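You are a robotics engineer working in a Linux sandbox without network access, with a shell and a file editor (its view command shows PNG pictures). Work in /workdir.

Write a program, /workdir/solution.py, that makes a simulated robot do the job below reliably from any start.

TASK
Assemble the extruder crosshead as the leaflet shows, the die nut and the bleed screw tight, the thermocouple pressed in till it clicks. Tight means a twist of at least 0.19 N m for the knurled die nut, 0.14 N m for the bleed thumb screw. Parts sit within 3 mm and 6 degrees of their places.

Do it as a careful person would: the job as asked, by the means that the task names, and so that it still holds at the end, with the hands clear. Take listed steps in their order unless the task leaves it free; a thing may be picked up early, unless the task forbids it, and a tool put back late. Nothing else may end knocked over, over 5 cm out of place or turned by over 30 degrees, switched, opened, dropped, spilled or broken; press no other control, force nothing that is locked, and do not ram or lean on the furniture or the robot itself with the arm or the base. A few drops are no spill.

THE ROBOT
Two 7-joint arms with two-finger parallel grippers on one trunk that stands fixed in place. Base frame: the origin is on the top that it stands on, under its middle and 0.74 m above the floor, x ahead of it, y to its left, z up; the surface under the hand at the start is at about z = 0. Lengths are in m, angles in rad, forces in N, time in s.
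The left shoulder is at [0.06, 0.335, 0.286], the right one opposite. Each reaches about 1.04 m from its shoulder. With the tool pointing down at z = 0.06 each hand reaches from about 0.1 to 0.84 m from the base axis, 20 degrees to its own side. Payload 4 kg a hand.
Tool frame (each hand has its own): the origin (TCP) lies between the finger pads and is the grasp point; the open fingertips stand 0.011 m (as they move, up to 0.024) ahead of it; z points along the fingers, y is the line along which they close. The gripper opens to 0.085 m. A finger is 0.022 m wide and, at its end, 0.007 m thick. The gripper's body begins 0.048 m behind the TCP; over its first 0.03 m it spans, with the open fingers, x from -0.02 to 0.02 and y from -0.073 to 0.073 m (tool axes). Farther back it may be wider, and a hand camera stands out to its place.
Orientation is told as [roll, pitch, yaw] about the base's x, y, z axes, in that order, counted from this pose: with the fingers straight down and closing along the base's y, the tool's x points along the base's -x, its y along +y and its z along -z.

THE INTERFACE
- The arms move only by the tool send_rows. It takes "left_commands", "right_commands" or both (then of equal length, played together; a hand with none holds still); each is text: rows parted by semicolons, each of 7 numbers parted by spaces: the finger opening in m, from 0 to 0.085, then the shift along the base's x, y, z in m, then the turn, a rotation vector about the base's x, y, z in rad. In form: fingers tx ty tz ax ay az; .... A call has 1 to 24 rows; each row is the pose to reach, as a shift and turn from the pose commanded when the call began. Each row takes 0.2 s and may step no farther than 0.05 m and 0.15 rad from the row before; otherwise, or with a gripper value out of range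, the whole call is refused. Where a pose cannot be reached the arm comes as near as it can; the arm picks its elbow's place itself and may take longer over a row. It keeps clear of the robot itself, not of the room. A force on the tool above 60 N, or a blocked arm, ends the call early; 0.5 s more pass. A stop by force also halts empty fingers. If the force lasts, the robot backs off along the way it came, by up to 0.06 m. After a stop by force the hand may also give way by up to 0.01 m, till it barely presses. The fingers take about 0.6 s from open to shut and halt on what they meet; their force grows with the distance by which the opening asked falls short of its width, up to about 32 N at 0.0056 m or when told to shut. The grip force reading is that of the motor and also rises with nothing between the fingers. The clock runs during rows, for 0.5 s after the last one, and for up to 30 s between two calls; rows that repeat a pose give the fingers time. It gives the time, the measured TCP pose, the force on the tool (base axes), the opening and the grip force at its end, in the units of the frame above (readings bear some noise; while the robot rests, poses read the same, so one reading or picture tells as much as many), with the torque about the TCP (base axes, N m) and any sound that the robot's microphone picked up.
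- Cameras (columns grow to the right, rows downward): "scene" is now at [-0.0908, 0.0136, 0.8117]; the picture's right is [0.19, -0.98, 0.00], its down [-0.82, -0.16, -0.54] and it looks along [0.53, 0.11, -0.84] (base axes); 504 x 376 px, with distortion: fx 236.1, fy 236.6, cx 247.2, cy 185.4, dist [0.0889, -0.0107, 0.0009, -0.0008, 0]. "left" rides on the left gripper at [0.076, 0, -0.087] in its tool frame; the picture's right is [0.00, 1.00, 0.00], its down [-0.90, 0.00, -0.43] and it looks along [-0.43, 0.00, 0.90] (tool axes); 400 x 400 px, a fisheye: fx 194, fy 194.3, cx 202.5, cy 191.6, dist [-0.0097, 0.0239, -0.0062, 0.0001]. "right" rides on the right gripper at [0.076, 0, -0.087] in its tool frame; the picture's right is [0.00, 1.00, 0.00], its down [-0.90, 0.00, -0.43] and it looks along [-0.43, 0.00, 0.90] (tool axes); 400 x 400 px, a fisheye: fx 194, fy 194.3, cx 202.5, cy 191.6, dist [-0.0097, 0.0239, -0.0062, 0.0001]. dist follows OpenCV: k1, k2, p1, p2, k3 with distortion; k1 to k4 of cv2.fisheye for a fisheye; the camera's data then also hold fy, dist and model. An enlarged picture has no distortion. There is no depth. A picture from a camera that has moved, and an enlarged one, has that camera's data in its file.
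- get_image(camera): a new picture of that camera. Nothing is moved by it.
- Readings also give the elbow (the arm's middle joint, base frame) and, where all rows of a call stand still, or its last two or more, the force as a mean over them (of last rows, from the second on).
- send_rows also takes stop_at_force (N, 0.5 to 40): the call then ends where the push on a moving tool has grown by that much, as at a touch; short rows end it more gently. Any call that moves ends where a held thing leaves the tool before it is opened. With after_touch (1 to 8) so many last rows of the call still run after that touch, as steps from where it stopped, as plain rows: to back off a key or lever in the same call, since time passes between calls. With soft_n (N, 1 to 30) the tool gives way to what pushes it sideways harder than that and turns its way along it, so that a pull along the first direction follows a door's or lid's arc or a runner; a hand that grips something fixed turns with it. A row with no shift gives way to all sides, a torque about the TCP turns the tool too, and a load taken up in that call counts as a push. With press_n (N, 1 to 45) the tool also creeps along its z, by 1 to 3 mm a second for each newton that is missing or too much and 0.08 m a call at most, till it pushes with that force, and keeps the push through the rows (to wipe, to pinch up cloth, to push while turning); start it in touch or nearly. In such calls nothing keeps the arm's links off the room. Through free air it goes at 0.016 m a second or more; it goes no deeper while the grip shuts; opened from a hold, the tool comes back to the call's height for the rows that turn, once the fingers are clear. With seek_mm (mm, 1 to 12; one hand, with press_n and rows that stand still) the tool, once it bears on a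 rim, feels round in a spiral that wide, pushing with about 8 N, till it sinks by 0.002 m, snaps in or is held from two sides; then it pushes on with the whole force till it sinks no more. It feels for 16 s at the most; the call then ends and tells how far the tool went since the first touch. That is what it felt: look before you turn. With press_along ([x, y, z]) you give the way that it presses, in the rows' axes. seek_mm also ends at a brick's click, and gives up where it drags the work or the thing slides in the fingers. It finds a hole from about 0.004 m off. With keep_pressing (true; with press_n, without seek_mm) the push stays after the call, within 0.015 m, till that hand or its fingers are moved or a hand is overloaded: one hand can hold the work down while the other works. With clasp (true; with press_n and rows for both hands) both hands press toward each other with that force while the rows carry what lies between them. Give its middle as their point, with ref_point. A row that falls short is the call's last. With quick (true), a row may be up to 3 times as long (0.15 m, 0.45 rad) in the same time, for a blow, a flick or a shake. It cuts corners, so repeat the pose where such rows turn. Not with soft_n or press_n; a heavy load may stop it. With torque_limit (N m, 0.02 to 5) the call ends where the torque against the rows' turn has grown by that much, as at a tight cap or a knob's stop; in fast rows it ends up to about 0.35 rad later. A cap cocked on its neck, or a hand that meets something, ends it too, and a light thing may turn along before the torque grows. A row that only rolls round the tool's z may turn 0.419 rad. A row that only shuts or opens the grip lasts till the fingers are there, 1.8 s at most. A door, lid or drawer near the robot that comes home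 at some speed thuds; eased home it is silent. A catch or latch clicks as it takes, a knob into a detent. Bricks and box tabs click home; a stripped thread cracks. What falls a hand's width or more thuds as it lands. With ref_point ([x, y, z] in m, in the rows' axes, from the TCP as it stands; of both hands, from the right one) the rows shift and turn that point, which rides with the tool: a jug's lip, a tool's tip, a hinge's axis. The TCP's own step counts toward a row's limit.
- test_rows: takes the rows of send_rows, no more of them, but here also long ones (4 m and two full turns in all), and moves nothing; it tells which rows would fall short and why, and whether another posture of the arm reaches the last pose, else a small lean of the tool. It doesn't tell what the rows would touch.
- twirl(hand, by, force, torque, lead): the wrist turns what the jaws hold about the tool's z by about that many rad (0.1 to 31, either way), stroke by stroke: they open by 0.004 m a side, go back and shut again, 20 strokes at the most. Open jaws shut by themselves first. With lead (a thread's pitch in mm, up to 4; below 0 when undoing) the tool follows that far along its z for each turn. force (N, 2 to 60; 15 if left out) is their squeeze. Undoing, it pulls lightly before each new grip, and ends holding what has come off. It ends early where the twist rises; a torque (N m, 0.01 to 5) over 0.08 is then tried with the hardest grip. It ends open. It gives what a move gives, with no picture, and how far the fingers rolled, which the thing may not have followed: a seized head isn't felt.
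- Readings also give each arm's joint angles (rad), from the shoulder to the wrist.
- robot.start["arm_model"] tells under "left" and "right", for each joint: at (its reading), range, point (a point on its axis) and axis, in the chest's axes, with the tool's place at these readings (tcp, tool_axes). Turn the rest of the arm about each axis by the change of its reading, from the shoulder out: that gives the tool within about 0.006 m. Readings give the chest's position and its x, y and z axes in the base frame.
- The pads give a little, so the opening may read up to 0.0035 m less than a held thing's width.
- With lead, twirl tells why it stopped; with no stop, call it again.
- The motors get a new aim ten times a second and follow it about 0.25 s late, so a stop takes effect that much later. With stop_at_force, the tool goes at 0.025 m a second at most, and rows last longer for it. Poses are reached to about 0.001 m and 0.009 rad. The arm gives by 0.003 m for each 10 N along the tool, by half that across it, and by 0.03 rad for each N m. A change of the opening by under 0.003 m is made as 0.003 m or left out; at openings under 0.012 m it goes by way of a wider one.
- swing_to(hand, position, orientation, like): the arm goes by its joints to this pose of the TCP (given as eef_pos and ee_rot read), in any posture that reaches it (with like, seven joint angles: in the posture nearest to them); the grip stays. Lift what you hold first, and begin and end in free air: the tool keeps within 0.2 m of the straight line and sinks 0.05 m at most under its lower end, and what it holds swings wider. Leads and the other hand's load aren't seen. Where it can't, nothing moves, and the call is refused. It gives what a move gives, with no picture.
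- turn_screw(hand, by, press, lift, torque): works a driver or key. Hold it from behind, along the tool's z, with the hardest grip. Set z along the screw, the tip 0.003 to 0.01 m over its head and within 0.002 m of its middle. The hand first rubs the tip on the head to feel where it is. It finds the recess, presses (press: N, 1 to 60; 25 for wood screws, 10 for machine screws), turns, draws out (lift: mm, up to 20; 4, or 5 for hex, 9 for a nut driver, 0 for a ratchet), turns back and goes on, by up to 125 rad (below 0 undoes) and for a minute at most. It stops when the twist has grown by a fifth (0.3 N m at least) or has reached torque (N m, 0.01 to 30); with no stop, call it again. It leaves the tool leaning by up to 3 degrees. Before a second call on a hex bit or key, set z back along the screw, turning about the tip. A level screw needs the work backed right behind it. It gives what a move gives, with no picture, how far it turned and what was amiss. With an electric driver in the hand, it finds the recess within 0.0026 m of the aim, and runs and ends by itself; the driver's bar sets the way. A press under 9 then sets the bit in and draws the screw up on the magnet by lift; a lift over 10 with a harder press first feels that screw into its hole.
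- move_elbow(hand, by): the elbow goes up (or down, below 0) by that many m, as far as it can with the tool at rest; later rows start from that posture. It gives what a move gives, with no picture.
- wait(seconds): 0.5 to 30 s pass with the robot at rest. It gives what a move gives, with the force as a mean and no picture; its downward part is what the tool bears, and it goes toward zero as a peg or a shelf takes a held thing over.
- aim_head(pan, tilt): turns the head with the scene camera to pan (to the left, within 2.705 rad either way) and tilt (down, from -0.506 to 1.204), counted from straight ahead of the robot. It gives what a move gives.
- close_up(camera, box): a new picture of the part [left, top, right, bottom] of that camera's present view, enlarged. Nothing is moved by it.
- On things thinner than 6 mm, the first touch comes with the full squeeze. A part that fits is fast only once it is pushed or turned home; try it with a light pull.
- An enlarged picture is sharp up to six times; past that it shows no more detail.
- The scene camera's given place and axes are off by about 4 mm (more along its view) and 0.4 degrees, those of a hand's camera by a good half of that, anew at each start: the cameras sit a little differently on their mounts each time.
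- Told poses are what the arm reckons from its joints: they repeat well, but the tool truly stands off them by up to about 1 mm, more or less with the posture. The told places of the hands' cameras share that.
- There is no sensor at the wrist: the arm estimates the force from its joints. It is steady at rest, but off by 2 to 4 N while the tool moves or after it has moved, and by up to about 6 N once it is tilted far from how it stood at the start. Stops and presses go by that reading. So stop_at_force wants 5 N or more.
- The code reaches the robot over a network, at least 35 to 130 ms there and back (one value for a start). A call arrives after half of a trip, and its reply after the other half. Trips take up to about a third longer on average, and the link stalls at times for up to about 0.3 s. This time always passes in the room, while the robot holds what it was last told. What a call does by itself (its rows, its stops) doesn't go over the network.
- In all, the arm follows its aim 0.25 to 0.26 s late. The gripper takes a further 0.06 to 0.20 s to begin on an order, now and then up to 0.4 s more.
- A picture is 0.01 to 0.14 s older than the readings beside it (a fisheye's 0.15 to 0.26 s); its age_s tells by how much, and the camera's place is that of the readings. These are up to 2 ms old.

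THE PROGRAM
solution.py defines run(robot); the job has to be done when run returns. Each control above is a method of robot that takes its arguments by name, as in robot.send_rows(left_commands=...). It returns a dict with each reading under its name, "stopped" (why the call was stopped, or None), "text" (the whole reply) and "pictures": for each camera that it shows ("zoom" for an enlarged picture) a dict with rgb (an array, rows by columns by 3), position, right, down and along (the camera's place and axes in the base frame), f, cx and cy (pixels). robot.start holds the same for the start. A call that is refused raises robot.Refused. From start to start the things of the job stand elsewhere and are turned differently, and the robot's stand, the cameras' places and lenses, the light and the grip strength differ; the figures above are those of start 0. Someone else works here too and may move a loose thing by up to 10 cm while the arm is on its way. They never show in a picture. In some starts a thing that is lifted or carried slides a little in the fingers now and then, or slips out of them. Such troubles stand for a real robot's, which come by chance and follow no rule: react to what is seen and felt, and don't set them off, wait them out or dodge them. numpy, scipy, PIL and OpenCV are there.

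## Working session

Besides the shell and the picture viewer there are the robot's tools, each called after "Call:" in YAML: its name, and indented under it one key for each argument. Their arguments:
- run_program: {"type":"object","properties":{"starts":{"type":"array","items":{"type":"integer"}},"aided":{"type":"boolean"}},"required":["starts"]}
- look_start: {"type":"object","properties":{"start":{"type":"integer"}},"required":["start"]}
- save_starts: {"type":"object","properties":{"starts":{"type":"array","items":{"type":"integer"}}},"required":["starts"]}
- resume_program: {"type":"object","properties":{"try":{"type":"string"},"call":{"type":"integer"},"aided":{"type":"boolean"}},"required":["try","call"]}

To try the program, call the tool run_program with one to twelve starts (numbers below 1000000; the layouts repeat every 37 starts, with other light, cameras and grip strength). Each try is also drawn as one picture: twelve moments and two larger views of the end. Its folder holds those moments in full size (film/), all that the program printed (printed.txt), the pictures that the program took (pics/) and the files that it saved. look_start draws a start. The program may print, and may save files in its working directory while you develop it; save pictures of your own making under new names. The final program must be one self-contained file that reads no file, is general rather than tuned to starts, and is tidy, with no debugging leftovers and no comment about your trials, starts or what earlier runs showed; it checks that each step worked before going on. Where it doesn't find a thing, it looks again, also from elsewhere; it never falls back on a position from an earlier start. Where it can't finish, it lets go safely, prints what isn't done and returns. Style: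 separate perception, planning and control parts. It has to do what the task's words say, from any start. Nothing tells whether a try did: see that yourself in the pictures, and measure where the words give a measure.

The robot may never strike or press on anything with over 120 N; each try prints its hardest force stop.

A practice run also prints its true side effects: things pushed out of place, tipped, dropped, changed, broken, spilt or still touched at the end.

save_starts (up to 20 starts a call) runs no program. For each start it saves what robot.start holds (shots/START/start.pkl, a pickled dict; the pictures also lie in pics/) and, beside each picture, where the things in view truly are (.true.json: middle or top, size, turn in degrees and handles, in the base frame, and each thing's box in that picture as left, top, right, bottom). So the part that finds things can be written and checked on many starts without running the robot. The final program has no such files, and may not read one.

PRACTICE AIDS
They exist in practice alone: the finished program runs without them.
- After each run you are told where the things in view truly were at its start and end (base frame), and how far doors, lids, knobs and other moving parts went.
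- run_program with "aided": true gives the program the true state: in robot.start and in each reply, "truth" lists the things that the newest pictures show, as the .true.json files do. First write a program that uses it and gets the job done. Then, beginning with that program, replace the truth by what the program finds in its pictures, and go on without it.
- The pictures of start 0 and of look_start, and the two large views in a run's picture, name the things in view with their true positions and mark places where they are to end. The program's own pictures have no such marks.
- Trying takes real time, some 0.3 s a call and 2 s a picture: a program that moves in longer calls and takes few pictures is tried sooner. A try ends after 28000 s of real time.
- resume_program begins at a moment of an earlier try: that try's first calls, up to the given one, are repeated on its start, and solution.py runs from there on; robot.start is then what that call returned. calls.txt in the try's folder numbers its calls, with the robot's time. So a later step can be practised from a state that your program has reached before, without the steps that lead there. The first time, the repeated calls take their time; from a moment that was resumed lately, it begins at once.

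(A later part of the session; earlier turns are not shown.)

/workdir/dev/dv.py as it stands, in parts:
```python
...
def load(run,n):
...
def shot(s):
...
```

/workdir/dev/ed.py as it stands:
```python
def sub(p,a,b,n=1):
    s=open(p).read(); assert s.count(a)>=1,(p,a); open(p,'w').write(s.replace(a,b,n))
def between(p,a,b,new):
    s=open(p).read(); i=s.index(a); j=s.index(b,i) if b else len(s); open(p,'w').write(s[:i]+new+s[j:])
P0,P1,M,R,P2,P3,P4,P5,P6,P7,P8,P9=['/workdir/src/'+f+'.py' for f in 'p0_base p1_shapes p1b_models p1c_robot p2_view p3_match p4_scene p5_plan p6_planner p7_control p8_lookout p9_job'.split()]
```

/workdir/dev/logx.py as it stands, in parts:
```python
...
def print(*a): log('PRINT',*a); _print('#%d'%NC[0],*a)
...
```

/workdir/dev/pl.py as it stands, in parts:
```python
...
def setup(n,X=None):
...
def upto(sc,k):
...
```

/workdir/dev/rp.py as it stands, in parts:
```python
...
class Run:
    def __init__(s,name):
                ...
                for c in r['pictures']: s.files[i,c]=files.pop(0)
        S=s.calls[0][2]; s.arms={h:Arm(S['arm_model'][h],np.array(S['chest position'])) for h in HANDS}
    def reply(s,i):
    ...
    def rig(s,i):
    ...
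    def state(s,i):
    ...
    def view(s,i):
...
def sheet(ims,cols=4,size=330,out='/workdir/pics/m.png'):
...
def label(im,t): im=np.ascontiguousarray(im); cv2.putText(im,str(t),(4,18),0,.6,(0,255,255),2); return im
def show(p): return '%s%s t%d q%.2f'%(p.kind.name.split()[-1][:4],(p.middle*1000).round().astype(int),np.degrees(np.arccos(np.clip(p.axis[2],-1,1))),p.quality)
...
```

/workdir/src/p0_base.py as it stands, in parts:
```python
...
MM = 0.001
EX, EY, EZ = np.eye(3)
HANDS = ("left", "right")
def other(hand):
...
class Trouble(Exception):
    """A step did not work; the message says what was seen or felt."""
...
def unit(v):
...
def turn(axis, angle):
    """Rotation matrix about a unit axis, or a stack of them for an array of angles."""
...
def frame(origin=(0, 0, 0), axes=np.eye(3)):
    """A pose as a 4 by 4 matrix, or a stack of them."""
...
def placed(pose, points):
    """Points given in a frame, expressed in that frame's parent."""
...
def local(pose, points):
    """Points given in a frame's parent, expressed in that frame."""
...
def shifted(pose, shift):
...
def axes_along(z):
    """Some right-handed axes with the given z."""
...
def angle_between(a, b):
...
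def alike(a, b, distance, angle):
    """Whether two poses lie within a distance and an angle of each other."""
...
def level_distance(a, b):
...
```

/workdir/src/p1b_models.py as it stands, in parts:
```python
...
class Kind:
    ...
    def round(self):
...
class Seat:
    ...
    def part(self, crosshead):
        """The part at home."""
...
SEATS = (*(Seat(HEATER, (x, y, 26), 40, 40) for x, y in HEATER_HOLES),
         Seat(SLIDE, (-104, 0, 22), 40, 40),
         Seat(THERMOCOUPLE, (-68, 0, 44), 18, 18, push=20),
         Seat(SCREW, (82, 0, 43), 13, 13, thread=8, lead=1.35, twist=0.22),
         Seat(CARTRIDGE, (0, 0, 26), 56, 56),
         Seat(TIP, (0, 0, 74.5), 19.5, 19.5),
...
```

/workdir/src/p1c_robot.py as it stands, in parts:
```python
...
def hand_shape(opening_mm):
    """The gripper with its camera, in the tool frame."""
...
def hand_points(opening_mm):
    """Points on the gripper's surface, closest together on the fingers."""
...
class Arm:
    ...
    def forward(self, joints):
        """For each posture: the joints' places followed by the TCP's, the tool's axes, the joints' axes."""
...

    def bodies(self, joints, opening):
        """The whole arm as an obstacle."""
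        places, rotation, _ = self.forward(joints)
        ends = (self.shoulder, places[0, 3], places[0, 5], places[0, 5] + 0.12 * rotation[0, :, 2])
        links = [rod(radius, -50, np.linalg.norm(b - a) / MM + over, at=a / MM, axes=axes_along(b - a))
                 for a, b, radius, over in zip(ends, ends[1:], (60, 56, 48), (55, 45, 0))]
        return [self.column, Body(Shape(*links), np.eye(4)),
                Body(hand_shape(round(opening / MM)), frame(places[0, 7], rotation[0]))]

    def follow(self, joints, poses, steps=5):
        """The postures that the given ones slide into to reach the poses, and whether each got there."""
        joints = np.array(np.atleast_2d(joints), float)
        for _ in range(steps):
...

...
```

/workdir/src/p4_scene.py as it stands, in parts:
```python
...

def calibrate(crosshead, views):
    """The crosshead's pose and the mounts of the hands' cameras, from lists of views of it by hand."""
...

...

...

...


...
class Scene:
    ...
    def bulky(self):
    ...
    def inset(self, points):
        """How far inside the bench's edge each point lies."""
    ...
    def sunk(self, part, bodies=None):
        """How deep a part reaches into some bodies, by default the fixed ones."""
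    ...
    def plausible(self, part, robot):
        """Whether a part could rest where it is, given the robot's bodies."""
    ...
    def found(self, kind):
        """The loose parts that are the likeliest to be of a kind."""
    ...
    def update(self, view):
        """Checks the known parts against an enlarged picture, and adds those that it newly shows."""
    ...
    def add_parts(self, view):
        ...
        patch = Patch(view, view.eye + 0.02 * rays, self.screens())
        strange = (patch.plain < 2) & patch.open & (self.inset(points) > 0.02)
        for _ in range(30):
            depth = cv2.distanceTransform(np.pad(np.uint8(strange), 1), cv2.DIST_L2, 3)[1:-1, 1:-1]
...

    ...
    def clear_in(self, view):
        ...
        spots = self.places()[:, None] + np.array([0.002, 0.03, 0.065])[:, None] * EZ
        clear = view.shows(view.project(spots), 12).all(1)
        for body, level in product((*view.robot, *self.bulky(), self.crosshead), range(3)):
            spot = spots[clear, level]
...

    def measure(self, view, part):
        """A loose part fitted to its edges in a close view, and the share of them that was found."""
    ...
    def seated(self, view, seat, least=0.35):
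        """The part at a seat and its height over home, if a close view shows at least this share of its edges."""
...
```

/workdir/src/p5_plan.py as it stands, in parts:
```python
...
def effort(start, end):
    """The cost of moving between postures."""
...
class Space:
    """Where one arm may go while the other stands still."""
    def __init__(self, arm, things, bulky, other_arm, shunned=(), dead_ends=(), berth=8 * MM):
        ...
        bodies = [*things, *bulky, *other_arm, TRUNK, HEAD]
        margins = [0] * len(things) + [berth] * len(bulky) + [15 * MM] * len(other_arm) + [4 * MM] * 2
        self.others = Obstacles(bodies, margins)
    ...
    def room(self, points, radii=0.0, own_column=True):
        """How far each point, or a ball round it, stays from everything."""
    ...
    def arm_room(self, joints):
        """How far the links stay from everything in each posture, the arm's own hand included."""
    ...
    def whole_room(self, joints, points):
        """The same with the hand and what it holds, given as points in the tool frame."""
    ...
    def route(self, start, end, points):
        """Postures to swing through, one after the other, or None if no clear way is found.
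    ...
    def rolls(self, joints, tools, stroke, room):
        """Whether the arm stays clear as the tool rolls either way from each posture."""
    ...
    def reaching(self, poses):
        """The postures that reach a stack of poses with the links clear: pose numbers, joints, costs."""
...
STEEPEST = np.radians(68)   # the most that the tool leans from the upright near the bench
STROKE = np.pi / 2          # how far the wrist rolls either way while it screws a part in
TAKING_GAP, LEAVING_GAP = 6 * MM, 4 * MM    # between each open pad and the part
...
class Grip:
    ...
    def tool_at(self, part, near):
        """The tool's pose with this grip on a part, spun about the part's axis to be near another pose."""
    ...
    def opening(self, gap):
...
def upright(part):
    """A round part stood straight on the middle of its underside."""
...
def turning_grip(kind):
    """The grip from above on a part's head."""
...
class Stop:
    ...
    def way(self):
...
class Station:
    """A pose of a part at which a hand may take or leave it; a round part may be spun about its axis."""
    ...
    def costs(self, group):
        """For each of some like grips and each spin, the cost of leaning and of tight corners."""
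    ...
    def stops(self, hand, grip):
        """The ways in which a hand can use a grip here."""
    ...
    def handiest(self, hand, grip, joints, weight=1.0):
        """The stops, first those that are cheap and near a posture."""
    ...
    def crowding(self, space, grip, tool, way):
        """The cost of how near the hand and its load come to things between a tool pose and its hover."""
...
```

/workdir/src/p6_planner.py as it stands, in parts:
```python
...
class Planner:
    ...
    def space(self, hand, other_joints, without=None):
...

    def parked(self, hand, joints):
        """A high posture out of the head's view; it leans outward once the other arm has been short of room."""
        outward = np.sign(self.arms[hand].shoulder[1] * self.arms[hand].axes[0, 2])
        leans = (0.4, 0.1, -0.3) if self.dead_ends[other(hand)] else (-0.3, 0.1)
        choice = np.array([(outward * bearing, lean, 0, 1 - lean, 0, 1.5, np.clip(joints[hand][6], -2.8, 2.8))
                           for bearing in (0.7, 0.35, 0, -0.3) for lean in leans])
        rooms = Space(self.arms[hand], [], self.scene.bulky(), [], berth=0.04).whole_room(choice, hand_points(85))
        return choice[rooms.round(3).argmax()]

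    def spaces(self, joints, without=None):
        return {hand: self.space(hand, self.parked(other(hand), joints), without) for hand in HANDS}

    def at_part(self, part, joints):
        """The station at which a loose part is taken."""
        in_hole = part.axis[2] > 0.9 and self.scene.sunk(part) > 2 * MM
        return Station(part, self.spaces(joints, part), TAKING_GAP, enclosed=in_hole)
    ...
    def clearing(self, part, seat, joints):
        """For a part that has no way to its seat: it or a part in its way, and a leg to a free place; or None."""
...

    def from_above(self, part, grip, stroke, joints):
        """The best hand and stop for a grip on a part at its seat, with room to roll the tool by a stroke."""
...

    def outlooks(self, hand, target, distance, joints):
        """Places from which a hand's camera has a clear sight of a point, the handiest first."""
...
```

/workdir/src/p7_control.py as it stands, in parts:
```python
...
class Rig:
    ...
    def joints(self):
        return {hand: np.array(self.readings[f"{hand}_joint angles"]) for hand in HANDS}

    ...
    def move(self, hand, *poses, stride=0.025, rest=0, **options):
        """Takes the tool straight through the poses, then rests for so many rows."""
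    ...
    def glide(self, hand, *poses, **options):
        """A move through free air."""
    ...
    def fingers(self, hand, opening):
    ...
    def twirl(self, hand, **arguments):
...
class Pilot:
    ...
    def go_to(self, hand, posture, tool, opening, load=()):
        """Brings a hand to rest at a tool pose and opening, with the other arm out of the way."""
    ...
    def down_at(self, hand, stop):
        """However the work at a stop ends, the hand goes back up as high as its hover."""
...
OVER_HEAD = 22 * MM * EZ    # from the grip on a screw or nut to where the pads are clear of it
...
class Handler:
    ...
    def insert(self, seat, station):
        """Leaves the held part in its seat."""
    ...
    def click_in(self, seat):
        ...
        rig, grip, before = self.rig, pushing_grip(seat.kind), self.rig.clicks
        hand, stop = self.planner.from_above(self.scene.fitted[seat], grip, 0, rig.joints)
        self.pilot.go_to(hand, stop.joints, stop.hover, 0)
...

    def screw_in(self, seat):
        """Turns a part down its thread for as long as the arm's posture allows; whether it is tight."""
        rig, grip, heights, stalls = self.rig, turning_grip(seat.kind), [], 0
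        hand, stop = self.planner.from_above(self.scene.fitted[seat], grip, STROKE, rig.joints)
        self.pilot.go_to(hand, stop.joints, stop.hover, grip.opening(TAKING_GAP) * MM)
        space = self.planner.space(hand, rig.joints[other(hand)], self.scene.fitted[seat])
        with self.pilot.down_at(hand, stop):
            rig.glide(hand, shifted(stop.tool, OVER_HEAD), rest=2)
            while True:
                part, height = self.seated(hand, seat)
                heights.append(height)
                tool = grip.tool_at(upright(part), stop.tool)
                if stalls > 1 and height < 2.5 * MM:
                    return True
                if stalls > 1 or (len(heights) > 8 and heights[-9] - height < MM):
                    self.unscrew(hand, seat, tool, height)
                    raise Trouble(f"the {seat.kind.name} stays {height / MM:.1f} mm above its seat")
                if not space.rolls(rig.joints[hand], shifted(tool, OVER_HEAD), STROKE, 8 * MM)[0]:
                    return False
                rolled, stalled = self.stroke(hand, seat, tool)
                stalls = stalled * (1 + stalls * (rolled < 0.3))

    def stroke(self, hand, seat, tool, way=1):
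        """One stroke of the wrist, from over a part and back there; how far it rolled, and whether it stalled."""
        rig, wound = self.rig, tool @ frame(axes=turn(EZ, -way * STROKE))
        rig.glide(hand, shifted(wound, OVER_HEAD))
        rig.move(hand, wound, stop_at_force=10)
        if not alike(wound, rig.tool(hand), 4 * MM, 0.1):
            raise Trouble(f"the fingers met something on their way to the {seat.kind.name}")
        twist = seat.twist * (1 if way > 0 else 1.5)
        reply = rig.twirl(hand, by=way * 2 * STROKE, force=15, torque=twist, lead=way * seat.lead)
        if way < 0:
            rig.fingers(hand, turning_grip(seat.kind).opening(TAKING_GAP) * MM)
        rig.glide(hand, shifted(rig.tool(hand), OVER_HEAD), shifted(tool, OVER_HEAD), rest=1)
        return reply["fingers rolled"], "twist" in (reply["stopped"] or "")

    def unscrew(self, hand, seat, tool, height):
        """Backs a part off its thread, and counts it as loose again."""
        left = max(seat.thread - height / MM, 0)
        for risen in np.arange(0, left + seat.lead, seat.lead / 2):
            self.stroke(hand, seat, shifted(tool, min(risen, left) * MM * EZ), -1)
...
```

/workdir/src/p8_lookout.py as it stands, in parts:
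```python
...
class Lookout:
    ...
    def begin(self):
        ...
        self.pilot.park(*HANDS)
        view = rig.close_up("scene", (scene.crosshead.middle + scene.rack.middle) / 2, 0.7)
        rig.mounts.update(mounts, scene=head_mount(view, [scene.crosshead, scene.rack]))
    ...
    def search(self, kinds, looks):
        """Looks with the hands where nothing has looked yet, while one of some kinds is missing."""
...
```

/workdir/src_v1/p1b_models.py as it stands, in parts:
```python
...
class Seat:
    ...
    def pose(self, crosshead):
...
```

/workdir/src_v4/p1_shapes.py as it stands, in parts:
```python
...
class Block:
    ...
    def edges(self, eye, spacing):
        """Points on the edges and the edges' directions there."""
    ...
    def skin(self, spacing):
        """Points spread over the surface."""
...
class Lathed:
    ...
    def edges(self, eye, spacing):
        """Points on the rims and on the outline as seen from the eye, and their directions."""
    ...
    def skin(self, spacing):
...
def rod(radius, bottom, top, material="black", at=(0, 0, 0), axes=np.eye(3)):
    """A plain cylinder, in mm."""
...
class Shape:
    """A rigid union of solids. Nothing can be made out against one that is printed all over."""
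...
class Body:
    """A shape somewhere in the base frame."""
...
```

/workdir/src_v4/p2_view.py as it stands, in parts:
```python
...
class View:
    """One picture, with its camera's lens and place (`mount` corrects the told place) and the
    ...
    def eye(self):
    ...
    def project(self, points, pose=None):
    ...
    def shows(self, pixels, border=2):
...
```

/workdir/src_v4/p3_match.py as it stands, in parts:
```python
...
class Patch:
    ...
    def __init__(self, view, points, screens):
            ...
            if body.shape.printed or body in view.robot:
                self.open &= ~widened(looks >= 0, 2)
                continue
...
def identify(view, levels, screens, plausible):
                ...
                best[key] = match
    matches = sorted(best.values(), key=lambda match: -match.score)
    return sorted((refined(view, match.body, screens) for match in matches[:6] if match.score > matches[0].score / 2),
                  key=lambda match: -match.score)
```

View /workdir/pics/m.png

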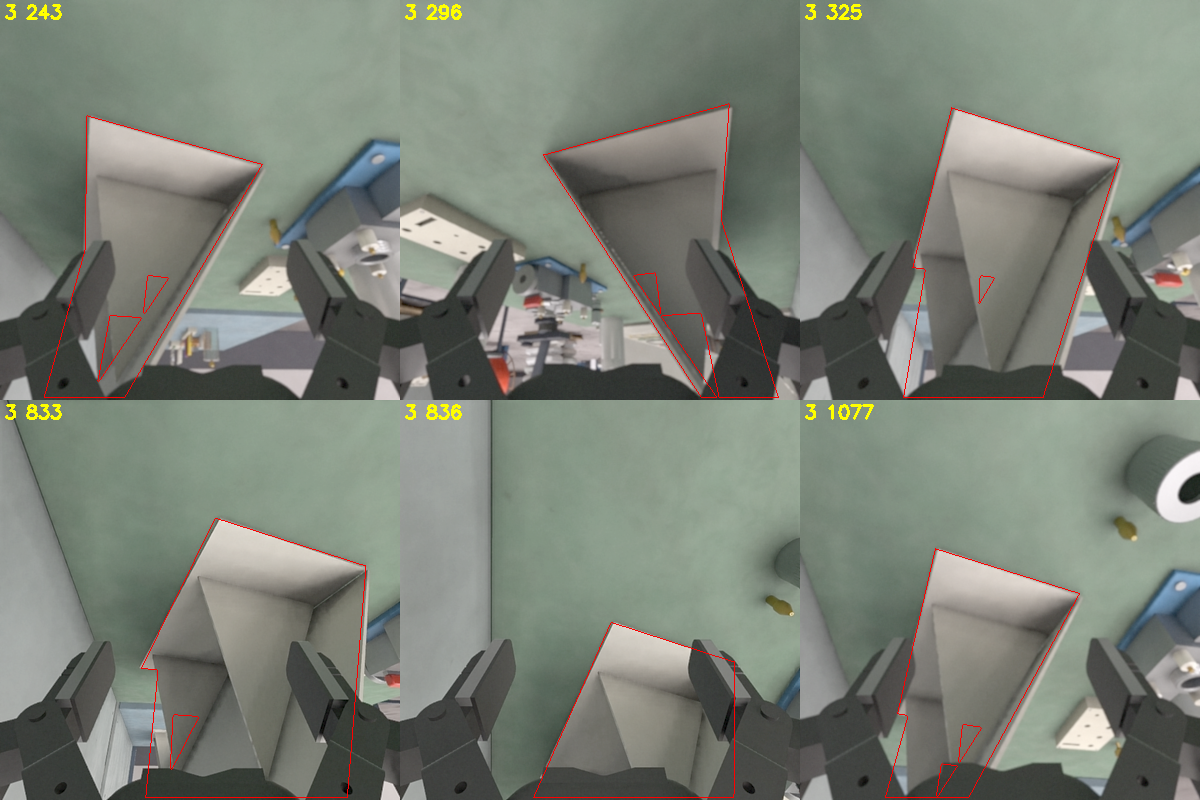

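```bash
cd /workdir/dev; export OMP_NUM_THREADS=1 OPENBLAS_NUM_THREADS=1; cat > t50.py <<'EOF'
from rp import *
r=Run('013_start3'); ims=[]
for i in map(int,sys.argv[1:]):
    sc,_,_=r.state(i); v=r.view(i); a=list(sc.loose); sc.update(v); new=[p for p in sc.loose if p not in a]
    im=(255*(v.rgb[...,::-1]/255.)**.7).astype(np.uint8).copy(); rays=v.rays(1)
    for b,col in [(p,(0,0,255)) for p in new]+[(sc.leaflet,(255,0,0))]:
        L=looks_of(b,v.eye,rays)[1]>=0;c,_=cv2.findContours(np.uint8(L),cv2.RETR_LIST,cv2.CHAIN_APPROX_NONE); cv2.drawContours(im,c,-1,col,1,offset=(2,2))
    print(i,[(show(p),round(sc.sunk(p)*1000,1),round(sc.measure(v,p)[1],2)) for p in new]); ims.append(label(im,i))
sheet(ims,3,400)
EOF
python3 t50.py 310 433 423 437 265 540
```

```text
310 [('cup[172 117  27] t90 q1.77', np.float64(12.2), np.float64(0.21))]
433 [('cup[237 272  27] t90 q1.11', np.float64(9.9), np.float64(0.43))]
423 [('cart[357 783  15] t90 q1.24', np.float64(-10.0), np.float64(0.39)), ('heat[355 589   8] t87 q1.89', np.float64(-10.0), np.float64(0.6)), ('heat[356 419   8] t87 q1.96', np.float64(-10.0), np.float64(0.56)), ('heat[357 293   8] t87 q1.95', np.float64(-10.0), np.float64(0.36))]
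437 [('heat[130 218  33] t0 q0.52', np.float64(-6.2), np.float64(0.57)), ('die[115 205  10] t103 q0.36', np.float64(-10.0), np.float64(0.41))]
265 [('cup[140  33  17] t0 q2.03', np.float64(-10.0), np.float64(0.64)), ('die[121 299  10] t103 q0.80', np.float64(-10.0), np.float64(0.2))]
540 [('nut[ 96 819  27] t90 q0.74', np.float64(-10.0), np.float64(0.26)), ('heat[139 723   8] t87 q2.07', np.float64(-10.0), np.float64(0.51)), ('cup[240 276  19] t90 q0.44', np.float64(9.1), np.float64(0.55))]
```

View /workdir/pics/m.png

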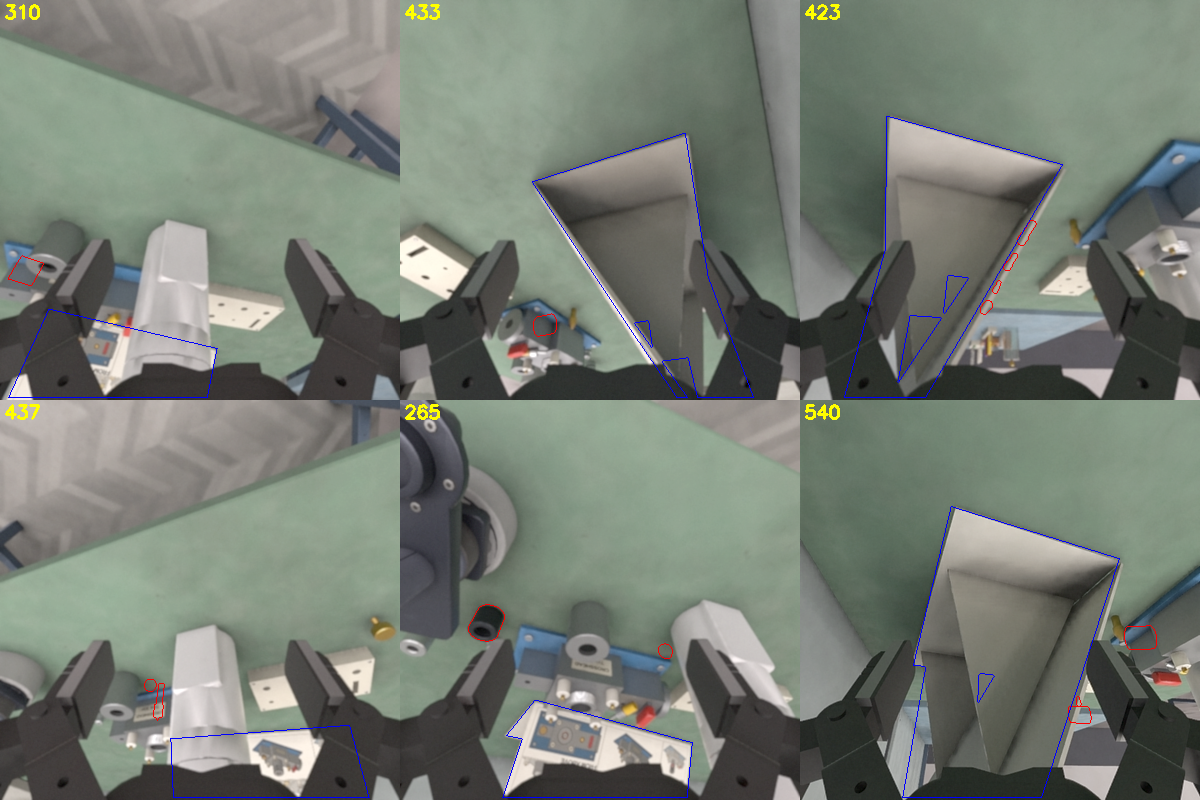

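```bash
cd /workdir/dev; export OMP_NUM_THREADS=1 OPENBLAS_NUM_THREADS=1; cat > e54.py <<'EOF'
from ed import *
sub(P3,'self.open &= ~widened(looks >= 0, 2)','self.open &= ~widened(looks >= 0, 5 if body.shape.printed else 2)')
sub(P3,'''    matches = sorted(best.values(), key=lambda match: -match.score)
    return sorted((refined(view, match.body, screens) for match in matches[:6] if match.score > matches[0].score / 2),
                  key=lambda match: -match.score)
''','''    rough = sorted(best.values(), key=lambda match: -match.score)
    fine = [refined(view, match.body, screens) for match in rough[:6] if match.score > rough[0].score / 2]
    return sorted((match for match in fine if plausible(match.body)), key=lambda match: -match.score)
''')
sub(P4,'''        strange = (patch.plain < 2) & patch.open & (self.inset(points) > 0.02)
''','''        strange = (patch.plain < 2) & patch.open & (self.inset(points) > 0.02) & (rays[..., 2] < -GRAZING)
''')
sub(P4,'''        clear = view.shows(view.project(spots), 12).all(1)
''','''        clear = view.shows(view.project(spots), 12).all(1) & (unit(spots[:, 0] - view.eye)[:, 2] < -GRAZING)
''')
sub(P4,'''def calibrate(crosshead, views):''','''GRAZING = 0.42  # the sine of the flattest sight line along which parts are told apart


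def calibrate(crosshead, views):''')
EOF
python3 e54.py; python3 t50.py 310 433 423 437 265 540 1077 941 962 795; cat > t8.py <<'EOF'
"""offline planner over layouts, with routes"""
from pl import *
def go(pl,J,hand,goal,load=()):
    """returns (seconds, number of swings) or None"""
    out=''
    for h,g,pts in ((other(hand),pl.parked(other(hand),J),hand_points(85)),(hand,goal,np.vstack([hand_points(30),*load]))):
        if np.abs(g-J[h]).max()<.01: continue
        t=time.time(); r=pl.space(h,J[other(h)]).route(J[h],g,pts); t=time.time()-t
        if not r: out+='!NOWAY(%s,%.0fs)'%(h[0],t)
        elif t>2 or len(r)>3: out+='{%d,%.0fs}'%(len(r),t)
        J[h]=g
    return out
for n in map(int,sys.argv[1:]):
    sc,pl,J=setup(n); out=[]; t0=time.time(); tot=0
    for seat in SEATS:
        s=''; bad=False
        for _ in range(6):
            t=time.time(); leg=None; parts=sorted(sc.found(seat.kind),key=lambda p:level_distance(p.middle,sc.crosshead.middle))
            if not parts: s+='unseen'; break
            for p in parts:
                leg=pl.leg(p,seat,J)
                if leg: break
            if not leg:
                c=pl.clearing(p,seat,J)
                if not c: s+='!NONE(%.0fs sunk%.1f)'%(time.time()-t,sc.sunk(p)*1000); break
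                p,leg=c; s+='clear(%s)'%p.kind.name[-4:]
            pit=np.degrees(np.arccos(np.clip(-leg.grip.pose[2,2],-1,1))); tot+=leg.cost
            s+='%s%s%.1f'%(leg.hand[0],'[p%.0f]'%pit if pit>1 else '',leg.cost)+('(%.0fs)'%(time.time()-t) if time.time()-t>4 else '')
            s+=go(pl,J,leg.hand,leg.pick.joints); sc.loose.remove(p)
            s+=go(pl,J,leg.hand,leg.target.handiest(leg.hand,leg.grip,leg.pick.joints)[0].joints,[local(leg.grip.pose,p.shape.skin(.006))])
            if leg.target.enclosed: break
            sc.loose.append(leg.target.part); s+='>'
        sc.fitted[seat]=seat.part(sc.crosshead)
        if seat.twist or seat.push:
            try:
                h,st=pl.from_above(sc.fitted[seat],(turning_grip if seat.twist else pushing_grip)(seat.kind),STROKE*(seat.twist>0),J); x=go(pl,J,h,st.joints)
                if st.cost>3 or x: s+='+%s%.1f'%(h[0],st.cost)+x
            except Trouble: s+='+!NONE'
        if re.search(r'[!{>(]|unseen',s): out.append(seat.kind.name.split()[-1][:3]+':'+s)
    print(n,'%.0fs c%.0f'%(time.time()-t0,tot),' '.join(out),flush=True)
EOF
(python3 t8.py $(seq 0 36) > /tmp/t8.txt 2>&1 &) ; sleep 500; cat /tmp/t8.txt
```

```text
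310 []
433 []
423 []
437 [('heat[130 218  33] t0 q0.52', np.float64(-6.2), np.float64(0.57)), ('die[115 205  10] t103 q0.36', np.float64(-10.0), np.float64(0.41))]
265 [('cup[140  33  17] t0 q2.03', np.float64(-10.0), np.float64(0.64)), ('die[121 299  10] t103 q0.80', np.float64(-10.0), np.float64(0.2))]
540 []
1077 [('nut[342 -19  32] t0 q2.01', np.float64(-10.0), np.float64(0.68))]
941 []
962 [('heat[332   5   8] t87 q1.72', np.float64(-10.0), np.float64(0.25))]
795 []
0 11s c23 the:l[p90]1.2>r[p45]3.9
1 11s c25 
2 11s c28 the:l[p90]2.0>l[p45]5.1
3 10s c33 
4 8s c28 the:r[p120]3.6>l[p60]5.7
5 8s c29 the:r[p90]1.8>r[p60]4.3
6 16s c33 the:r[p105]1.7>r[p60]5.5 cup:l[p15]2.2{3,4s}
7 11s c27 the:l[p105]3.2>r[p45]4.3
8 16s c37 the:r[p90]3.2>r[p60]4.8 tip:r[p30]2.2>l2.6
9 10s c32 the:l[p90]2.2>r[p60]5.2
10 8s c28 the:l[p90]1.7>l[p45]5.2
11 9s c30 
12 25s c33 hea:clear(ater)l3.3(15s)>l1.0 the:unseen scr:l[p15]2.1+!NONE
13 11s c25 tip:r[p30]2.8>r2.4
14 18s c40 the:clear(uple)l[p93]2.2>r[p60]5.1 scr:r[p135]5.1(6s)>r[p60]4.7
15 16s c42 sli:clear(lide)l[p50]5.4(4s)>l[p15]2.3 tip:l[p15]1.9>r2.7
16 12s c32 the:l[p90]2.8>l[p60]5.0+l0.1{4,0s}
17 12s c34 
18 8s c28 the:l[p45]5.5{5,1s}{4,1s}
19 22s c31 the:l[p105]2.0{5,2s}>r[p60]5.3{5,1s}{4,1s}{3,3s}
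20 16s c38 the:r[p105]2.0>r[p60]4.5 tip:l[p30]3.1>l2.2
21 7s c20 the:unseen
22 9s c30 
23 11s c32 
24 11s c33 
25 8s c26 the:r[p75]2.7>r[p45]4.0
26 11s c30 the:r[p90]2.3>l[p60]5.0
27 11s c36 tip:r[p15]3.1>r2.3
28 14s c38 tip:clear( tip)r[p20]4.8>r2.3
29 8s c32 the:r[p90]2.2>r[p60]4.5
30 9s c30 the:r[p90]2.1>r[p45]4.3
31 9s c30 the:r[p90]1.0>r[p45]4.1 tip:r[p15]1.6>r2.1
32 11s c25 
33 30s c31 the:l[p90]1.5{5,1s}>l[p45]4.7{4,1s} tip:clear( tip)l3.8(14s)!NOWAY(l,3s)>l3.2{4,1s}
34 11s c30 
35 14s c38 the:r[p90]1.5>r[p60]4.6 scr:l[p120]4.9(5s)>r[p60]4.9
36 16s c37 the:l[p45]5.3!NOWAY(l,4s)!NOWAY(l,4s) scr:l[p15]3.0+!NONE
```

```bash
cd /workdir/dev; export OMP_NUM_THREADS=1 OPENBLAS_NUM_THREADS=1; cat > t51.py <<'EOF'
from pl import *
for n in (12,36):
    sc,pl,J=setup(n); upto(sc,7); seat=SEATS[6]; part=sc.fitted[seat]; g=turning_grip(seat.kind)
    print(n,'screw at',part.middle,'X',sc.crosshead.pose[:2,3],np.degrees(np.arctan2(*sc.crosshead.pose[1::-1,0])),'cols',[a.shoulder for a in pl.arms.values()])
    st=Station(part,pl.spaces(J,part),TAKING_GAP,.09,True,STROKE)
    for h in HANDS:
        sp=st.spaces[h]; tools=st.frames@g.pose
        print(h,'costs',st.costs((g,))[0].round(1)); num,jo,co=sp.reaching(tools); print(' reach',np.bincount(num,minlength=24))
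        print(' crowd',np.round([st.crowding(sp,g,t,EZ) for t in tools],1))
        print(' room',np.round([sp.room(placed(t,hand_points(g.opening(TAKING_GAP)))).min()*1000 for t in tools]))
        if len(num): print(' rolls',np.bincount(num[sp.rolls(jo,tools[num],STROKE,.02)],minlength=24))
EOF
python3 t51.py
```

```text
12 screw at [ 0.1481 -0.2387  0.0585] X [ 0.1481 -0.1567] -89.99999999999999 cols [array([0.06  , 0.3299, 0.2858]), array([ 0.06  , -0.3301,  0.2858])]
left costs [inf 0.  0.  0.2 0.1 inf inf inf inf inf inf inf inf inf 0.  0.2 0.1 0.1 0.3 inf inf inf inf inf]
 reach [4 4 4 4 4 4 4 4 4 4 2 4 4 4 4 4 4 4 4 4 4 4 2 4]
 crowd [inf inf inf inf inf inf inf inf inf inf inf inf inf inf inf inf inf inf inf inf inf inf inf inf]
 room [ -4. -18. -25. -23. -25. -20. -32. -44. -49. -52. -50. -44. -34. -18. -25. -23. -25. -20.  -6.  -7. -11.  -8. -10.  -8.]
 rolls [0 0 0 0 0 0 0 0 0 0 0 0 0 0 0 0 0 0 0 0 0 0 0 0]
right costs [inf 0.  0.  0.2 0.1 inf inf inf inf inf inf inf inf inf 0.  0.2 0.1 0.1 0.3 inf inf inf inf inf]
 reach [0 0 0 0 0 0 0 0 0 0 0 0 0 0 0 0 0 0 0 0 0 0 0 0]
 crowd [inf inf inf inf inf inf inf inf inf inf inf inf inf inf inf inf inf inf inf inf inf inf inf inf]
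 room [  3. -11. -18. -16. -18. -13. -25. -37. -42. -45. -43. -37. -27. -11. -18. -16. -18. -13.   1.  -0.  -4.  -1.  -3.  -1.]
36 screw at [ 0.2055 -0.2981  0.0585] X [ 0.2055 -0.2161] -89.99999999999999 cols [array([0.0599, 0.33  , 0.2857]), array([ 0.0599, -0.33  ,  0.2857])]
left costs [0.  0.  0.  0.4 inf inf inf inf inf inf inf 0.  0.  0.  0.  0.  0.1 0.1 0.1 0.1 0.1 0.  0.  0. ]
 reach [13 13 13 15 15 15 15 15 15 15 15 11 13 14 13 15 15 15 15 15 15 15 15 11]
 crowd [inf inf inf inf inf inf inf inf inf inf inf inf inf inf inf inf inf inf inf inf inf inf inf inf]
 room [ -3.  -1.  -3.   2. -16. -23. -30. -30. -27. -23. -16.   0.  -3.  -1.  -3.   4.   3.   3.   3.   3.   3.   4.   7.   0.]
 rolls [0 0 0 0 0 0 4 6 7 7 7 7 7 7 7 7 7 4 3 1 0 0 0 0]
right costs [0.  0.  0.  0.4 inf inf inf inf inf inf inf 0.  0.  0.  0.  0.  0.1 0.1 0.1 0.1 0.1 0.  0.  0. ]
 reach [0 0 0 0 0 0 0 0 0 0 0 0 0 0 0 0 0 0 0 0 0 0 0 0]
 crowd [inf inf inf inf inf inf inf inf inf inf inf inf inf inf inf inf inf 0.5 0.5 0.5 0.5 0.5 inf inf]
 room [  4.   6.   4.   4.  -9. -15. -23. -23. -20. -14.  -4.   7.   4.   6.   4.   4.   3.   3.   3.   3.   3.   4.   7.   7.]
```

```bash
cd /workdir/dev; export OMP_NUM_THREADS=1 OPENBLAS_NUM_THREADS=1; grep CAL ../runs/013_start12/log.txt | cut -c1-100; cat > t52.py <<'EOF'
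from pl import *
B=pickle.load(open('/workdir/dev/bench0.pkl','rb'))
rows=[]
for n in range(37):
    X=B[n][0]; yaw=np.degrees(np.arctan2(X[1,0],X[0,0]))
    d=lambda x:min(level_distance(placed(X,[x,0,0]),c) for c in ((.06,.33),(.06,-.33)))*1000
    t=lambda x:level_distance(placed(X,[x,0,0]),(0,0))*1000
    rows.append('%2d X(%4.0f %4.0f) %4.0f col: screw %3.0f bore %3.0f th %3.0f slide %3.0f | trunk: %3.0f %3.0f %3.0f %3.0f'%(n,*X[:2,3]*1000,yaw,d(.082),d(0),d(-.068),d(-.104),t(.082),t(0),t(-.068),t(-.104)))
print('\n'.join(r for r in rows if min(map(int,re.findall(r'\d+',r.split('col:')[1])))<230))
EOF
python3 t52.py
```

```text
CAL [ 0.1499 -0.1603] -90.08 was [ 0.1493 -0.1549] {'left': (3, array([-0.3, -0. , -1.7]), array([0.
 3 X( 202  193)  -90 col: screw 261 bore 197 th 157 slide 145 | trunk: 230 279 330 359
 6 X( 211   99)  -90 col: screw 348 bore 276 th 222 slide 197 | trunk: 212 233 269 292
 8 X( 254 -164)  -90 col: screw 211 bore 255 th 303 slide 332 | trunk: 354 302 271 261
 9 X( 252 -157)  -90 col: screw 212 bore 258 th 308 slide 337 | trunk: 347 297 267 257
12 X( 148 -157)  -90 col: screw 127 bore 194 th 257 slide 291 | trunk: 281 216 173 157
15 X( 249  251)  -90 col: screw 249 bore 205 th 190 slide 191 | trunk: 301 354 405 434
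16 X( 244 -168)  -90 col: screw 200 bore 245 th 295 slide 324 | trunk: 349 296 263 252
20 X( 253 -162)  -90 col: screw 211 bore 256 th 305 slide 333 | trunk: 352 301 270 260
28 X( 197  -61)  -90 col: screw 232 bore 302 th 351 slide 318 | trunk: 244 206 197 202
35 X( 196   45)  -90 col: screw 322 bore 316 th 256 slide 227 | trunk: 199 201 226 246
36 X( 206 -216)  -90 col: screw 149 bore 185 th 233 slide 262 | trunk: 362 298 253 234
```

```bash
cd /workdir/dev; export OMP_NUM_THREADS=1 OPENBLAS_NUM_THREADS=1; cat > e55.py <<'EOF'
from ed import *
between(R,'    def bodies(self, joints, opening):','    def follow(self, joints','''    def bodies(self, joints, opening):
        """The whole arm as an obstacle: its column, which is broad along the shoulder's axis, its links, its hand."""
        places, rotation, axes = self.forward(joints)
        foot, across = self.shoulder * (1, 1, 0) / MM, axes[0, 1]
        column = [rod(48, 0, 160, at=foot), *(rod(48, 160, 335, at=foot + side * across) for side in (-17, 17))]
        ends = (self.shoulder, places[0, 3], places[0, 5], places[0, 5] + 0.12 * rotation[0, :, 2])
        links = [rod(radius, begin, np.linalg.norm(b - a) / MM + over, at=a / MM, axes=axes_along(b - a))
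                 for a, b, radius, begin, over in zip(ends, ends[1:], (60, 56, 48), (45, -50, -50), (55, 45, 0))]
        return [Body(Shape(*column), np.eye(4)), Body(Shape(*links), np.eye(4)),
                Body(hand_shape(round(opening / MM)), frame(places[0, 7], rotation[0]))]

''')
sub(P5,'[15 * MM] * len(other_arm) + [4 * MM] * 2','[5 * MM, 15 * MM, 15 * MM][:len(other_arm)] + [4 * MM] * 2')
EOF
python3 e55.py; cat > t53.py <<'EOF'
from rp import *
ims=[]; seen=[]
for name in ('013_start3','013_start12'):
    r=Run(name)
    for i,(n,k,_) in enumerate(r.calls):
        if n=='close_up' and k['camera']!='scene':
            P=r.calls[i][2]['pictures']['zoom']; e=np.array(P['position']); o=other(k['camera'])
            d=r.arms[o].shoulder-(0,0,.04)-e
            if angle_between(d,P['along'])<.6 and all(np.linalg.norm(e-s)>.12 for s in seen):
                seen.append(e); v=r.view(i); g=r.rig(i)
                im=(255*(v.rgb[...,::-1]/255.)**.8).astype(np.uint8).copy()
                for b,col in zip(r.arms[o].bodies(g.joints[o],.085),((0,0,255),(255,0,0))):
                    L=looks_of(b,v.eye,v.rays(1))[1]>=0;c,_=cv2.findContours(np.uint8(L),cv2.RETR_LIST,cv2.CHAIN_APPROX_NONE); cv2.drawContours(im,c,-1,col,1,offset=(2,2))
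                ims.append(label(im,'%s %d'%(name[9:],i)))
r=Run('013_start12')
for n in (0,):
    S,T=shot(12); v=View(S['pictures']['scene']); im=v.rgb[...,::-1].copy()
    for h in HANDS:
        for b,col in zip(r.arms[h].bodies(np.array(S[h+'_joint angles']),.085),((0,0,255),(255,0,0))):
            p,_=b.shape.edges(v.eye,.008)
            for q in v.project(p): cv2.circle(im,(int(q[0]),int(q[1])),0,col,-1)
    ims.insert(0,im)
print(len(ims)); sheet(ims[:6],3,420)
EOF
python3 t53.py
```

```text
3
```

View /workdir/pics/m.png

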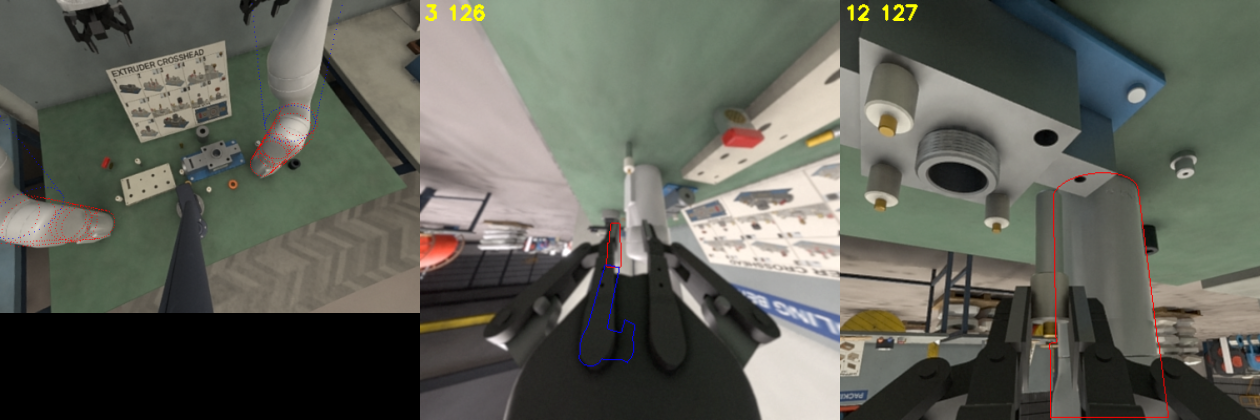

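```bash
cd /workdir/dev; export OMP_NUM_THREADS=1 OPENBLAS_NUM_THREADS=1; cat > e56.py <<'EOF'
from ed import *
between(P6,'    def parked(self, hand, joints):','    def spaces(self','''    def parked(self, hand, joints):
        """A high posture out of the head's view. It leans away from a seat that is close by, or else
        outward once the other arm has been short of room."""
        arm = self.arms[hand]
        sense, roll = arm.axes[0, 2], np.clip(joints[hand][6], -2.8, 2.8)
        outward = np.sign(arm.shoulder[1] * sense)
        x, y = min(((seat.part(self.scene.crosshead).middle - arm.shoulder)[:2] for seat in SEATS), key=np.linalg.norm)
        away = [(sense * np.arctan2(y, x), -0.45, outward * 1.5, 1, 0, 1.5, roll)] if np.hypot(x, y) < 0.17 else []
        leans = (0.4, 0.1, -0.3) if self.dead_ends[other(hand)] else (-0.3, 0.1)
        choice = np.array(away + [(outward * bearing, lean, 0, 1 - lean, 0, 1.5, roll)
                                  for bearing in (0.7, 0.35, 0, -0.3) for lean in leans])
        rooms = Space(arm, [], self.scene.bulky(), [], berth=0.04).whole_room(choice, hand_points(85))
        return choice[rooms.round(3).argmax()]

''')
between(P6,'    def from_above(self','    def outlooks(','''    def from_above(self, part, grip, joints, strokes=(0.0,)):
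        """The best hand and stop for a grip on a part at its seat, and the first of some strokes by
        which there is room to roll the tool."""
        for stroke in strokes:
            station = Station(part, self.spaces(joints, part), TAKING_GAP, 0.09, True, stroke)
            ways = [(hand, stop, stroke) for hand in HANDS for stop in station.stops(hand, grip)]
            if ways:
                return min(ways, key=lambda way: way[1].cost + effort(joints[way[0]], way[1].joints))
        raise Trouble(f"neither hand can get over the {part.kind.name}")

''')
sub(P5,'STROKE = np.pi / 2          # how far the wrist rolls either way while it screws a part in','STROKES = np.radians((90, 60, 35))  # how far the wrist rolls either way to screw a part in, as room allows')
sub(P7,'hand, stop = self.planner.from_above(self.scene.fitted[seat], grip, 0, rig.joints)','hand, stop, _ = self.planner.from_above(self.scene.fitted[seat], grip, rig.joints)')
between(P7,'    def screw_in(self, seat):',None,'''    def screw_in(self, seat):
        """Turns a part down its thread for as long as the arm's posture allows; whether it is tight."""
        rig, grip, heights, stalls = self.rig, turning_grip(seat.kind), [], 0
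        hand, stop, stroke = self.planner.from_above(self.scene.fitted[seat], grip, rig.joints, STROKES)
        self.pilot.go_to(hand, stop.joints, stop.hover, grip.opening(TAKING_GAP) * MM)
        space = self.planner.space(hand, rig.joints[other(hand)], self.scene.fitted[seat])
        four_turns = round(4 * np.pi / stroke)
        with self.pilot.down_at(hand, stop):
            rig.glide(hand, shifted(stop.tool, OVER_HEAD), rest=2)
            while True:
                part, height = self.seated(hand, seat)
                heights.append(height)
                tool = grip.tool_at(upright(part), stop.tool)
                if stalls > 1 and height < 2.5 * MM:
                    return True
                if stalls > 1 or (len(heights) > four_turns and heights[-1 - four_turns] - height < MM):
                    self.unscrew(hand, seat, tool, height, stroke)
                    raise Trouble(f"the {seat.kind.name} stays {height / MM:.1f} mm above its seat")
                if not space.rolls(rig.joints[hand], shifted(tool, OVER_HEAD), stroke, 8 * MM)[0]:
                    return False
                rolled, stalled = self.turn_once(hand, seat, tool, stroke)
                stalls = stalled * (1 + stalls * (rolled < 0.3))

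    def turn_once(self, hand, seat, tool, stroke):
        """One stroke of the wrist, from over a part and back there; how far it rolled, and whether it
        stalled. A stroke below zero undoes the part."""
        rig, wound = self.rig, tool @ frame(axes=turn(EZ, -stroke))
        rig.glide(hand, shifted(wound, OVER_HEAD))
        rig.move(hand, wound, stop_at_force=10)
        if not alike(wound, rig.tool(hand), 4 * MM, 0.1):
            raise Trouble(f"the fingers met something on their way to the {seat.kind.name}")
        twist, lead = (seat.twist, seat.lead) if stroke > 0 else (1.5 * seat.twist, -seat.lead)
        reply = rig.twirl(hand, by=float(2 * stroke), force=15, torque=twist, lead=lead)
        if stroke < 0:
            rig.fingers(hand, turning_grip(seat.kind).opening(TAKING_GAP) * MM)
        rig.glide(hand, shifted(rig.tool(hand), OVER_HEAD), shifted(tool, OVER_HEAD), rest=1)
        return reply["fingers rolled"], "twist" in (reply["stopped"] or "")

    def unscrew(self, hand, seat, tool, height, stroke):
        """Backs a part off its thread, and counts it as loose again."""
        left = max(seat.thread - height / MM, 0)
        for risen in np.arange(0, left + seat.lead, seat.lead * stroke / np.pi):
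            self.turn_once(hand, seat, shifted(tool, min(risen, left) * MM * EZ), -stroke)
        self.scene.loose.append(self.seated(hand, seat)[0])
        del self.scene.fitted[seat]
''')
sub('t8.py',"h,st=pl.from_above(sc.fitted[seat],(turning_grip if seat.twist else pushing_grip)(seat.kind),STROKE*(seat.twist>0),J); x=go(pl,J,h,st.joints)","h,st,sk=pl.from_above(sc.fitted[seat],(turning_grip if seat.twist else pushing_grip)(seat.kind),J,STROKES if seat.twist else (0.,)); x=go(pl,J,h,st.joints)+('(stroke %.0f)'%np.degrees(sk) if 0<sk<1.5 else '')")
EOF
python3 e56.py; grep -n "STROKE\b" ../src/*.py; python3 t8.py 12 36 3 33; sed -i 's/,STROKE)/,STROKES[0])/; s/,STROKE,/,STROKES[0],/' t51.py; python3 t51.py | grep -A4 ^left
```

```text
12 22s c32 hea:clear(ater)l3.3(10s)>l1.0 the:unseen die:l[p30]4.4!NOWAY(r,3s)
36 27s c38 the:l[p45]5.9!NOWAY(l,4s)!NOWAY(l,7s) rin:l[p15]3.9!NOWAY(r,3s) nut:r[p30]2.9!NOWAY(r,3s)+l0.0{5,0s}
3 11s c33 
33 38s c31 the:l[p90]1.5{5,1s}>l[p45]4.7{4,1s} tip:clear( tip)l3.8(19s)!NOWAY(l,3s)>l3.2{4,1s}
left costs [0.  0.  0.  0.  0.1 0.1 inf inf inf inf inf inf inf 0.3 0.  0.  0.1 0.1 0.1 0.1 0.1 0.  0.  0. ]
 reach [17 16 17 19 19 19 19 19 19 19 13 16 18 17 17 19 19 19 19 19 19 19 13 16]
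 crowd [inf inf inf inf inf inf inf inf inf inf inf inf inf inf inf inf inf inf inf 0.6 0.6 0.6 0.5 0.6]
 room [  7.   4.   3.   3.   3.   3. -13. -15. -26. -26. -26. -15. -14.   2.   3.   3.   3.   3.   3.   3.   3.   4.   7.   7.]
 rolls [6 6 6 6 2 6 7 8 8 8 8 8 8 8 8 8 4 8 7 6 6 6 6 6]
--
left costs [0.  0.  0.  0.  0.1 inf inf inf inf inf 0.  0.  0.  0.  0.  0.  0.1 0.1 0.1 0.1 0.1 0.  0.  0. ]
 reach [19 20 20 23 23 23 23 23 23 23 23 17 19 21 20 23 23 23 23 23 23 23 23 17]
 crowd [inf inf inf inf inf inf inf inf inf inf inf inf inf inf inf inf 0.5 0.5 0.5 0.5 0.5 0.5 0.5 inf]
 room [  7.   7.   7.   4.   3.  -1.  -5. -10. -10.  -1.   4.   7.   7.   7.   7.   4.   3.   3.   3.   3.   3.   4.   7.   7.]
 rolls [6 6 6 6 6 2 6 8 9 9 9 9 9 9 9 9 9 5 9 7 6 6 6 6]
```

```bash
cd /workdir/dev; export OMP_NUM_THREADS=1 OPENBLAS_NUM_THREADS=1; python3 - <<'EOF'
from ed import *
sub('t8.py',"if not r: out+='!NOWAY(%s,%.0fs)'%(h[0],t)","""if not r:
            out+='!NOWAY(%s,%.0fs)'%(h[0],t); sp=pl.space(h,J[other(h)]); q=np.array([J[h],g])
            if os.environ.get('V'): print(h,q.round(2),'other',J[other(h)].round(2),'arm',sp.arm_room(q)*1000,'whole',sp.whole_room(q,pts)*1000,'tcp',sp.arm.forward(q)[0][:,7].round(3),'z',sp.arm.forward(q)[1][:,:,2].round(2))""")
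EOF
V=1 python3 t8.py 12 36 33
```

```text
right [[ 0.41  0.44 -0.72  2.04  0.11  1.27 -0.43]
 [ 0.8  -0.45 -1.5   1.    0.    1.5  -0.43]] other [-0.7  -0.3   0.    1.3   0.    1.5  -0.66] arm [25. 25.] whole [25. 25.] tcp [[ 0.153 -0.152  0.186]
 [-0.347 -0.121  0.602]] z [[-0.35 -0.35 -0.87]
 [-0.16  0.69 -0.7 ]]
12 25s c32 hea:clear(ater)l3.3(11s)>l1.0 the:unseen die:l[p30]4.4!NOWAY(r,4s)
left [[ 1.25  0.51 -0.    1.65  0.    0.98  1.89]
 [ 2.65  0.91  0.86  1.81  0.27  0.77  1.25]] other [ 0.62 -0.45 -1.5   1.    0.    1.5   2.38] arm [25. 25.] whole [25.     17.1845] tcp [[ 0.206 -0.112  0.17 ]
 [ 0.038 -0.134  0.127]] z [[-0.   -0.   -1.  ]
 [ 0.71 -0.22 -0.67]]
left [[ 2.65  0.91  0.86  1.81  0.27  0.77  1.25]
 [ 0.89  0.95  0.    1.15 -0.58  1.59  2.41]] other [ 0.62 -0.45 -1.5   1.    0.    1.5   2.38] arm [25. 25.] whole [17.1845 25.    ] tcp [[ 0.038 -0.134  0.127]
 [ 0.226 -0.148  0.15 ]] z [[ 0.71 -0.22 -0.67]
 [-0.71 -0.   -0.71]]
right [[-0.11  0.43 -0.77  2.08  0.1   1.23 -0.48]
 [ 0.62 -0.45 -1.5   1.    0.    1.5  -0.48]] other [-0.7  -0.3   0.    1.3   0.    1.5  -1.01] arm [25. 25.] whole [25. 25.] tcp [[ 0.213 -0.214  0.181]
 [-0.302 -0.05   0.602]] z [[-0.48 -0.13 -0.87]
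 [-0.03  0.71 -0.7 ]]
right [[ 0.62 -0.45 -1.5   1.    0.    1.5  -0.48]
 [-1.5   0.34 -0.01  2.16  0.09  1.17  0.1 ]] other [-0.7 -0.3  0.   1.3  0.   1.5 -2.4] arm [25. 25.] whole [25. 25.] tcp [[-0.302 -0.05   0.602]
 [ 0.049 -0.508  0.164]] z [[-0.03  0.71 -0.7 ]
 [-0.12  0.49 -0.87]]
36 33s c38 the:l[p45]5.9!NOWAY(l,5s)!NOWAY(l,5s) rin:l[p15]3.9!NOWAY(r,4s) nut:r[p30]2.9!NOWAY(r,5s)+l0.0{5,1s}
left [[-0.75  0.54 -0.75  1.92  0.47  0.87  0.54]
 [-0.11 -0.93 -1.71  1.81 -0.96  1.32  0.49]] other [-0.  -0.3  0.   1.3  0.   1.5  1.5] arm [25. 25.] whole [25. 25.] tcp [[ 0.443  0.414  0.139]
 [-0.217  0.008  0.139]] z [[ 0.  0. -1.]
 [ 0. -0. -1.]]
33 35s c31 the:l[p90]1.5{5,1s}>l[p45]4.7{4,1s} car:l2.4(5s) tip:clear( tip)l3.8(16s)!NOWAY(l,3s)>l3.2{4,1s}
```

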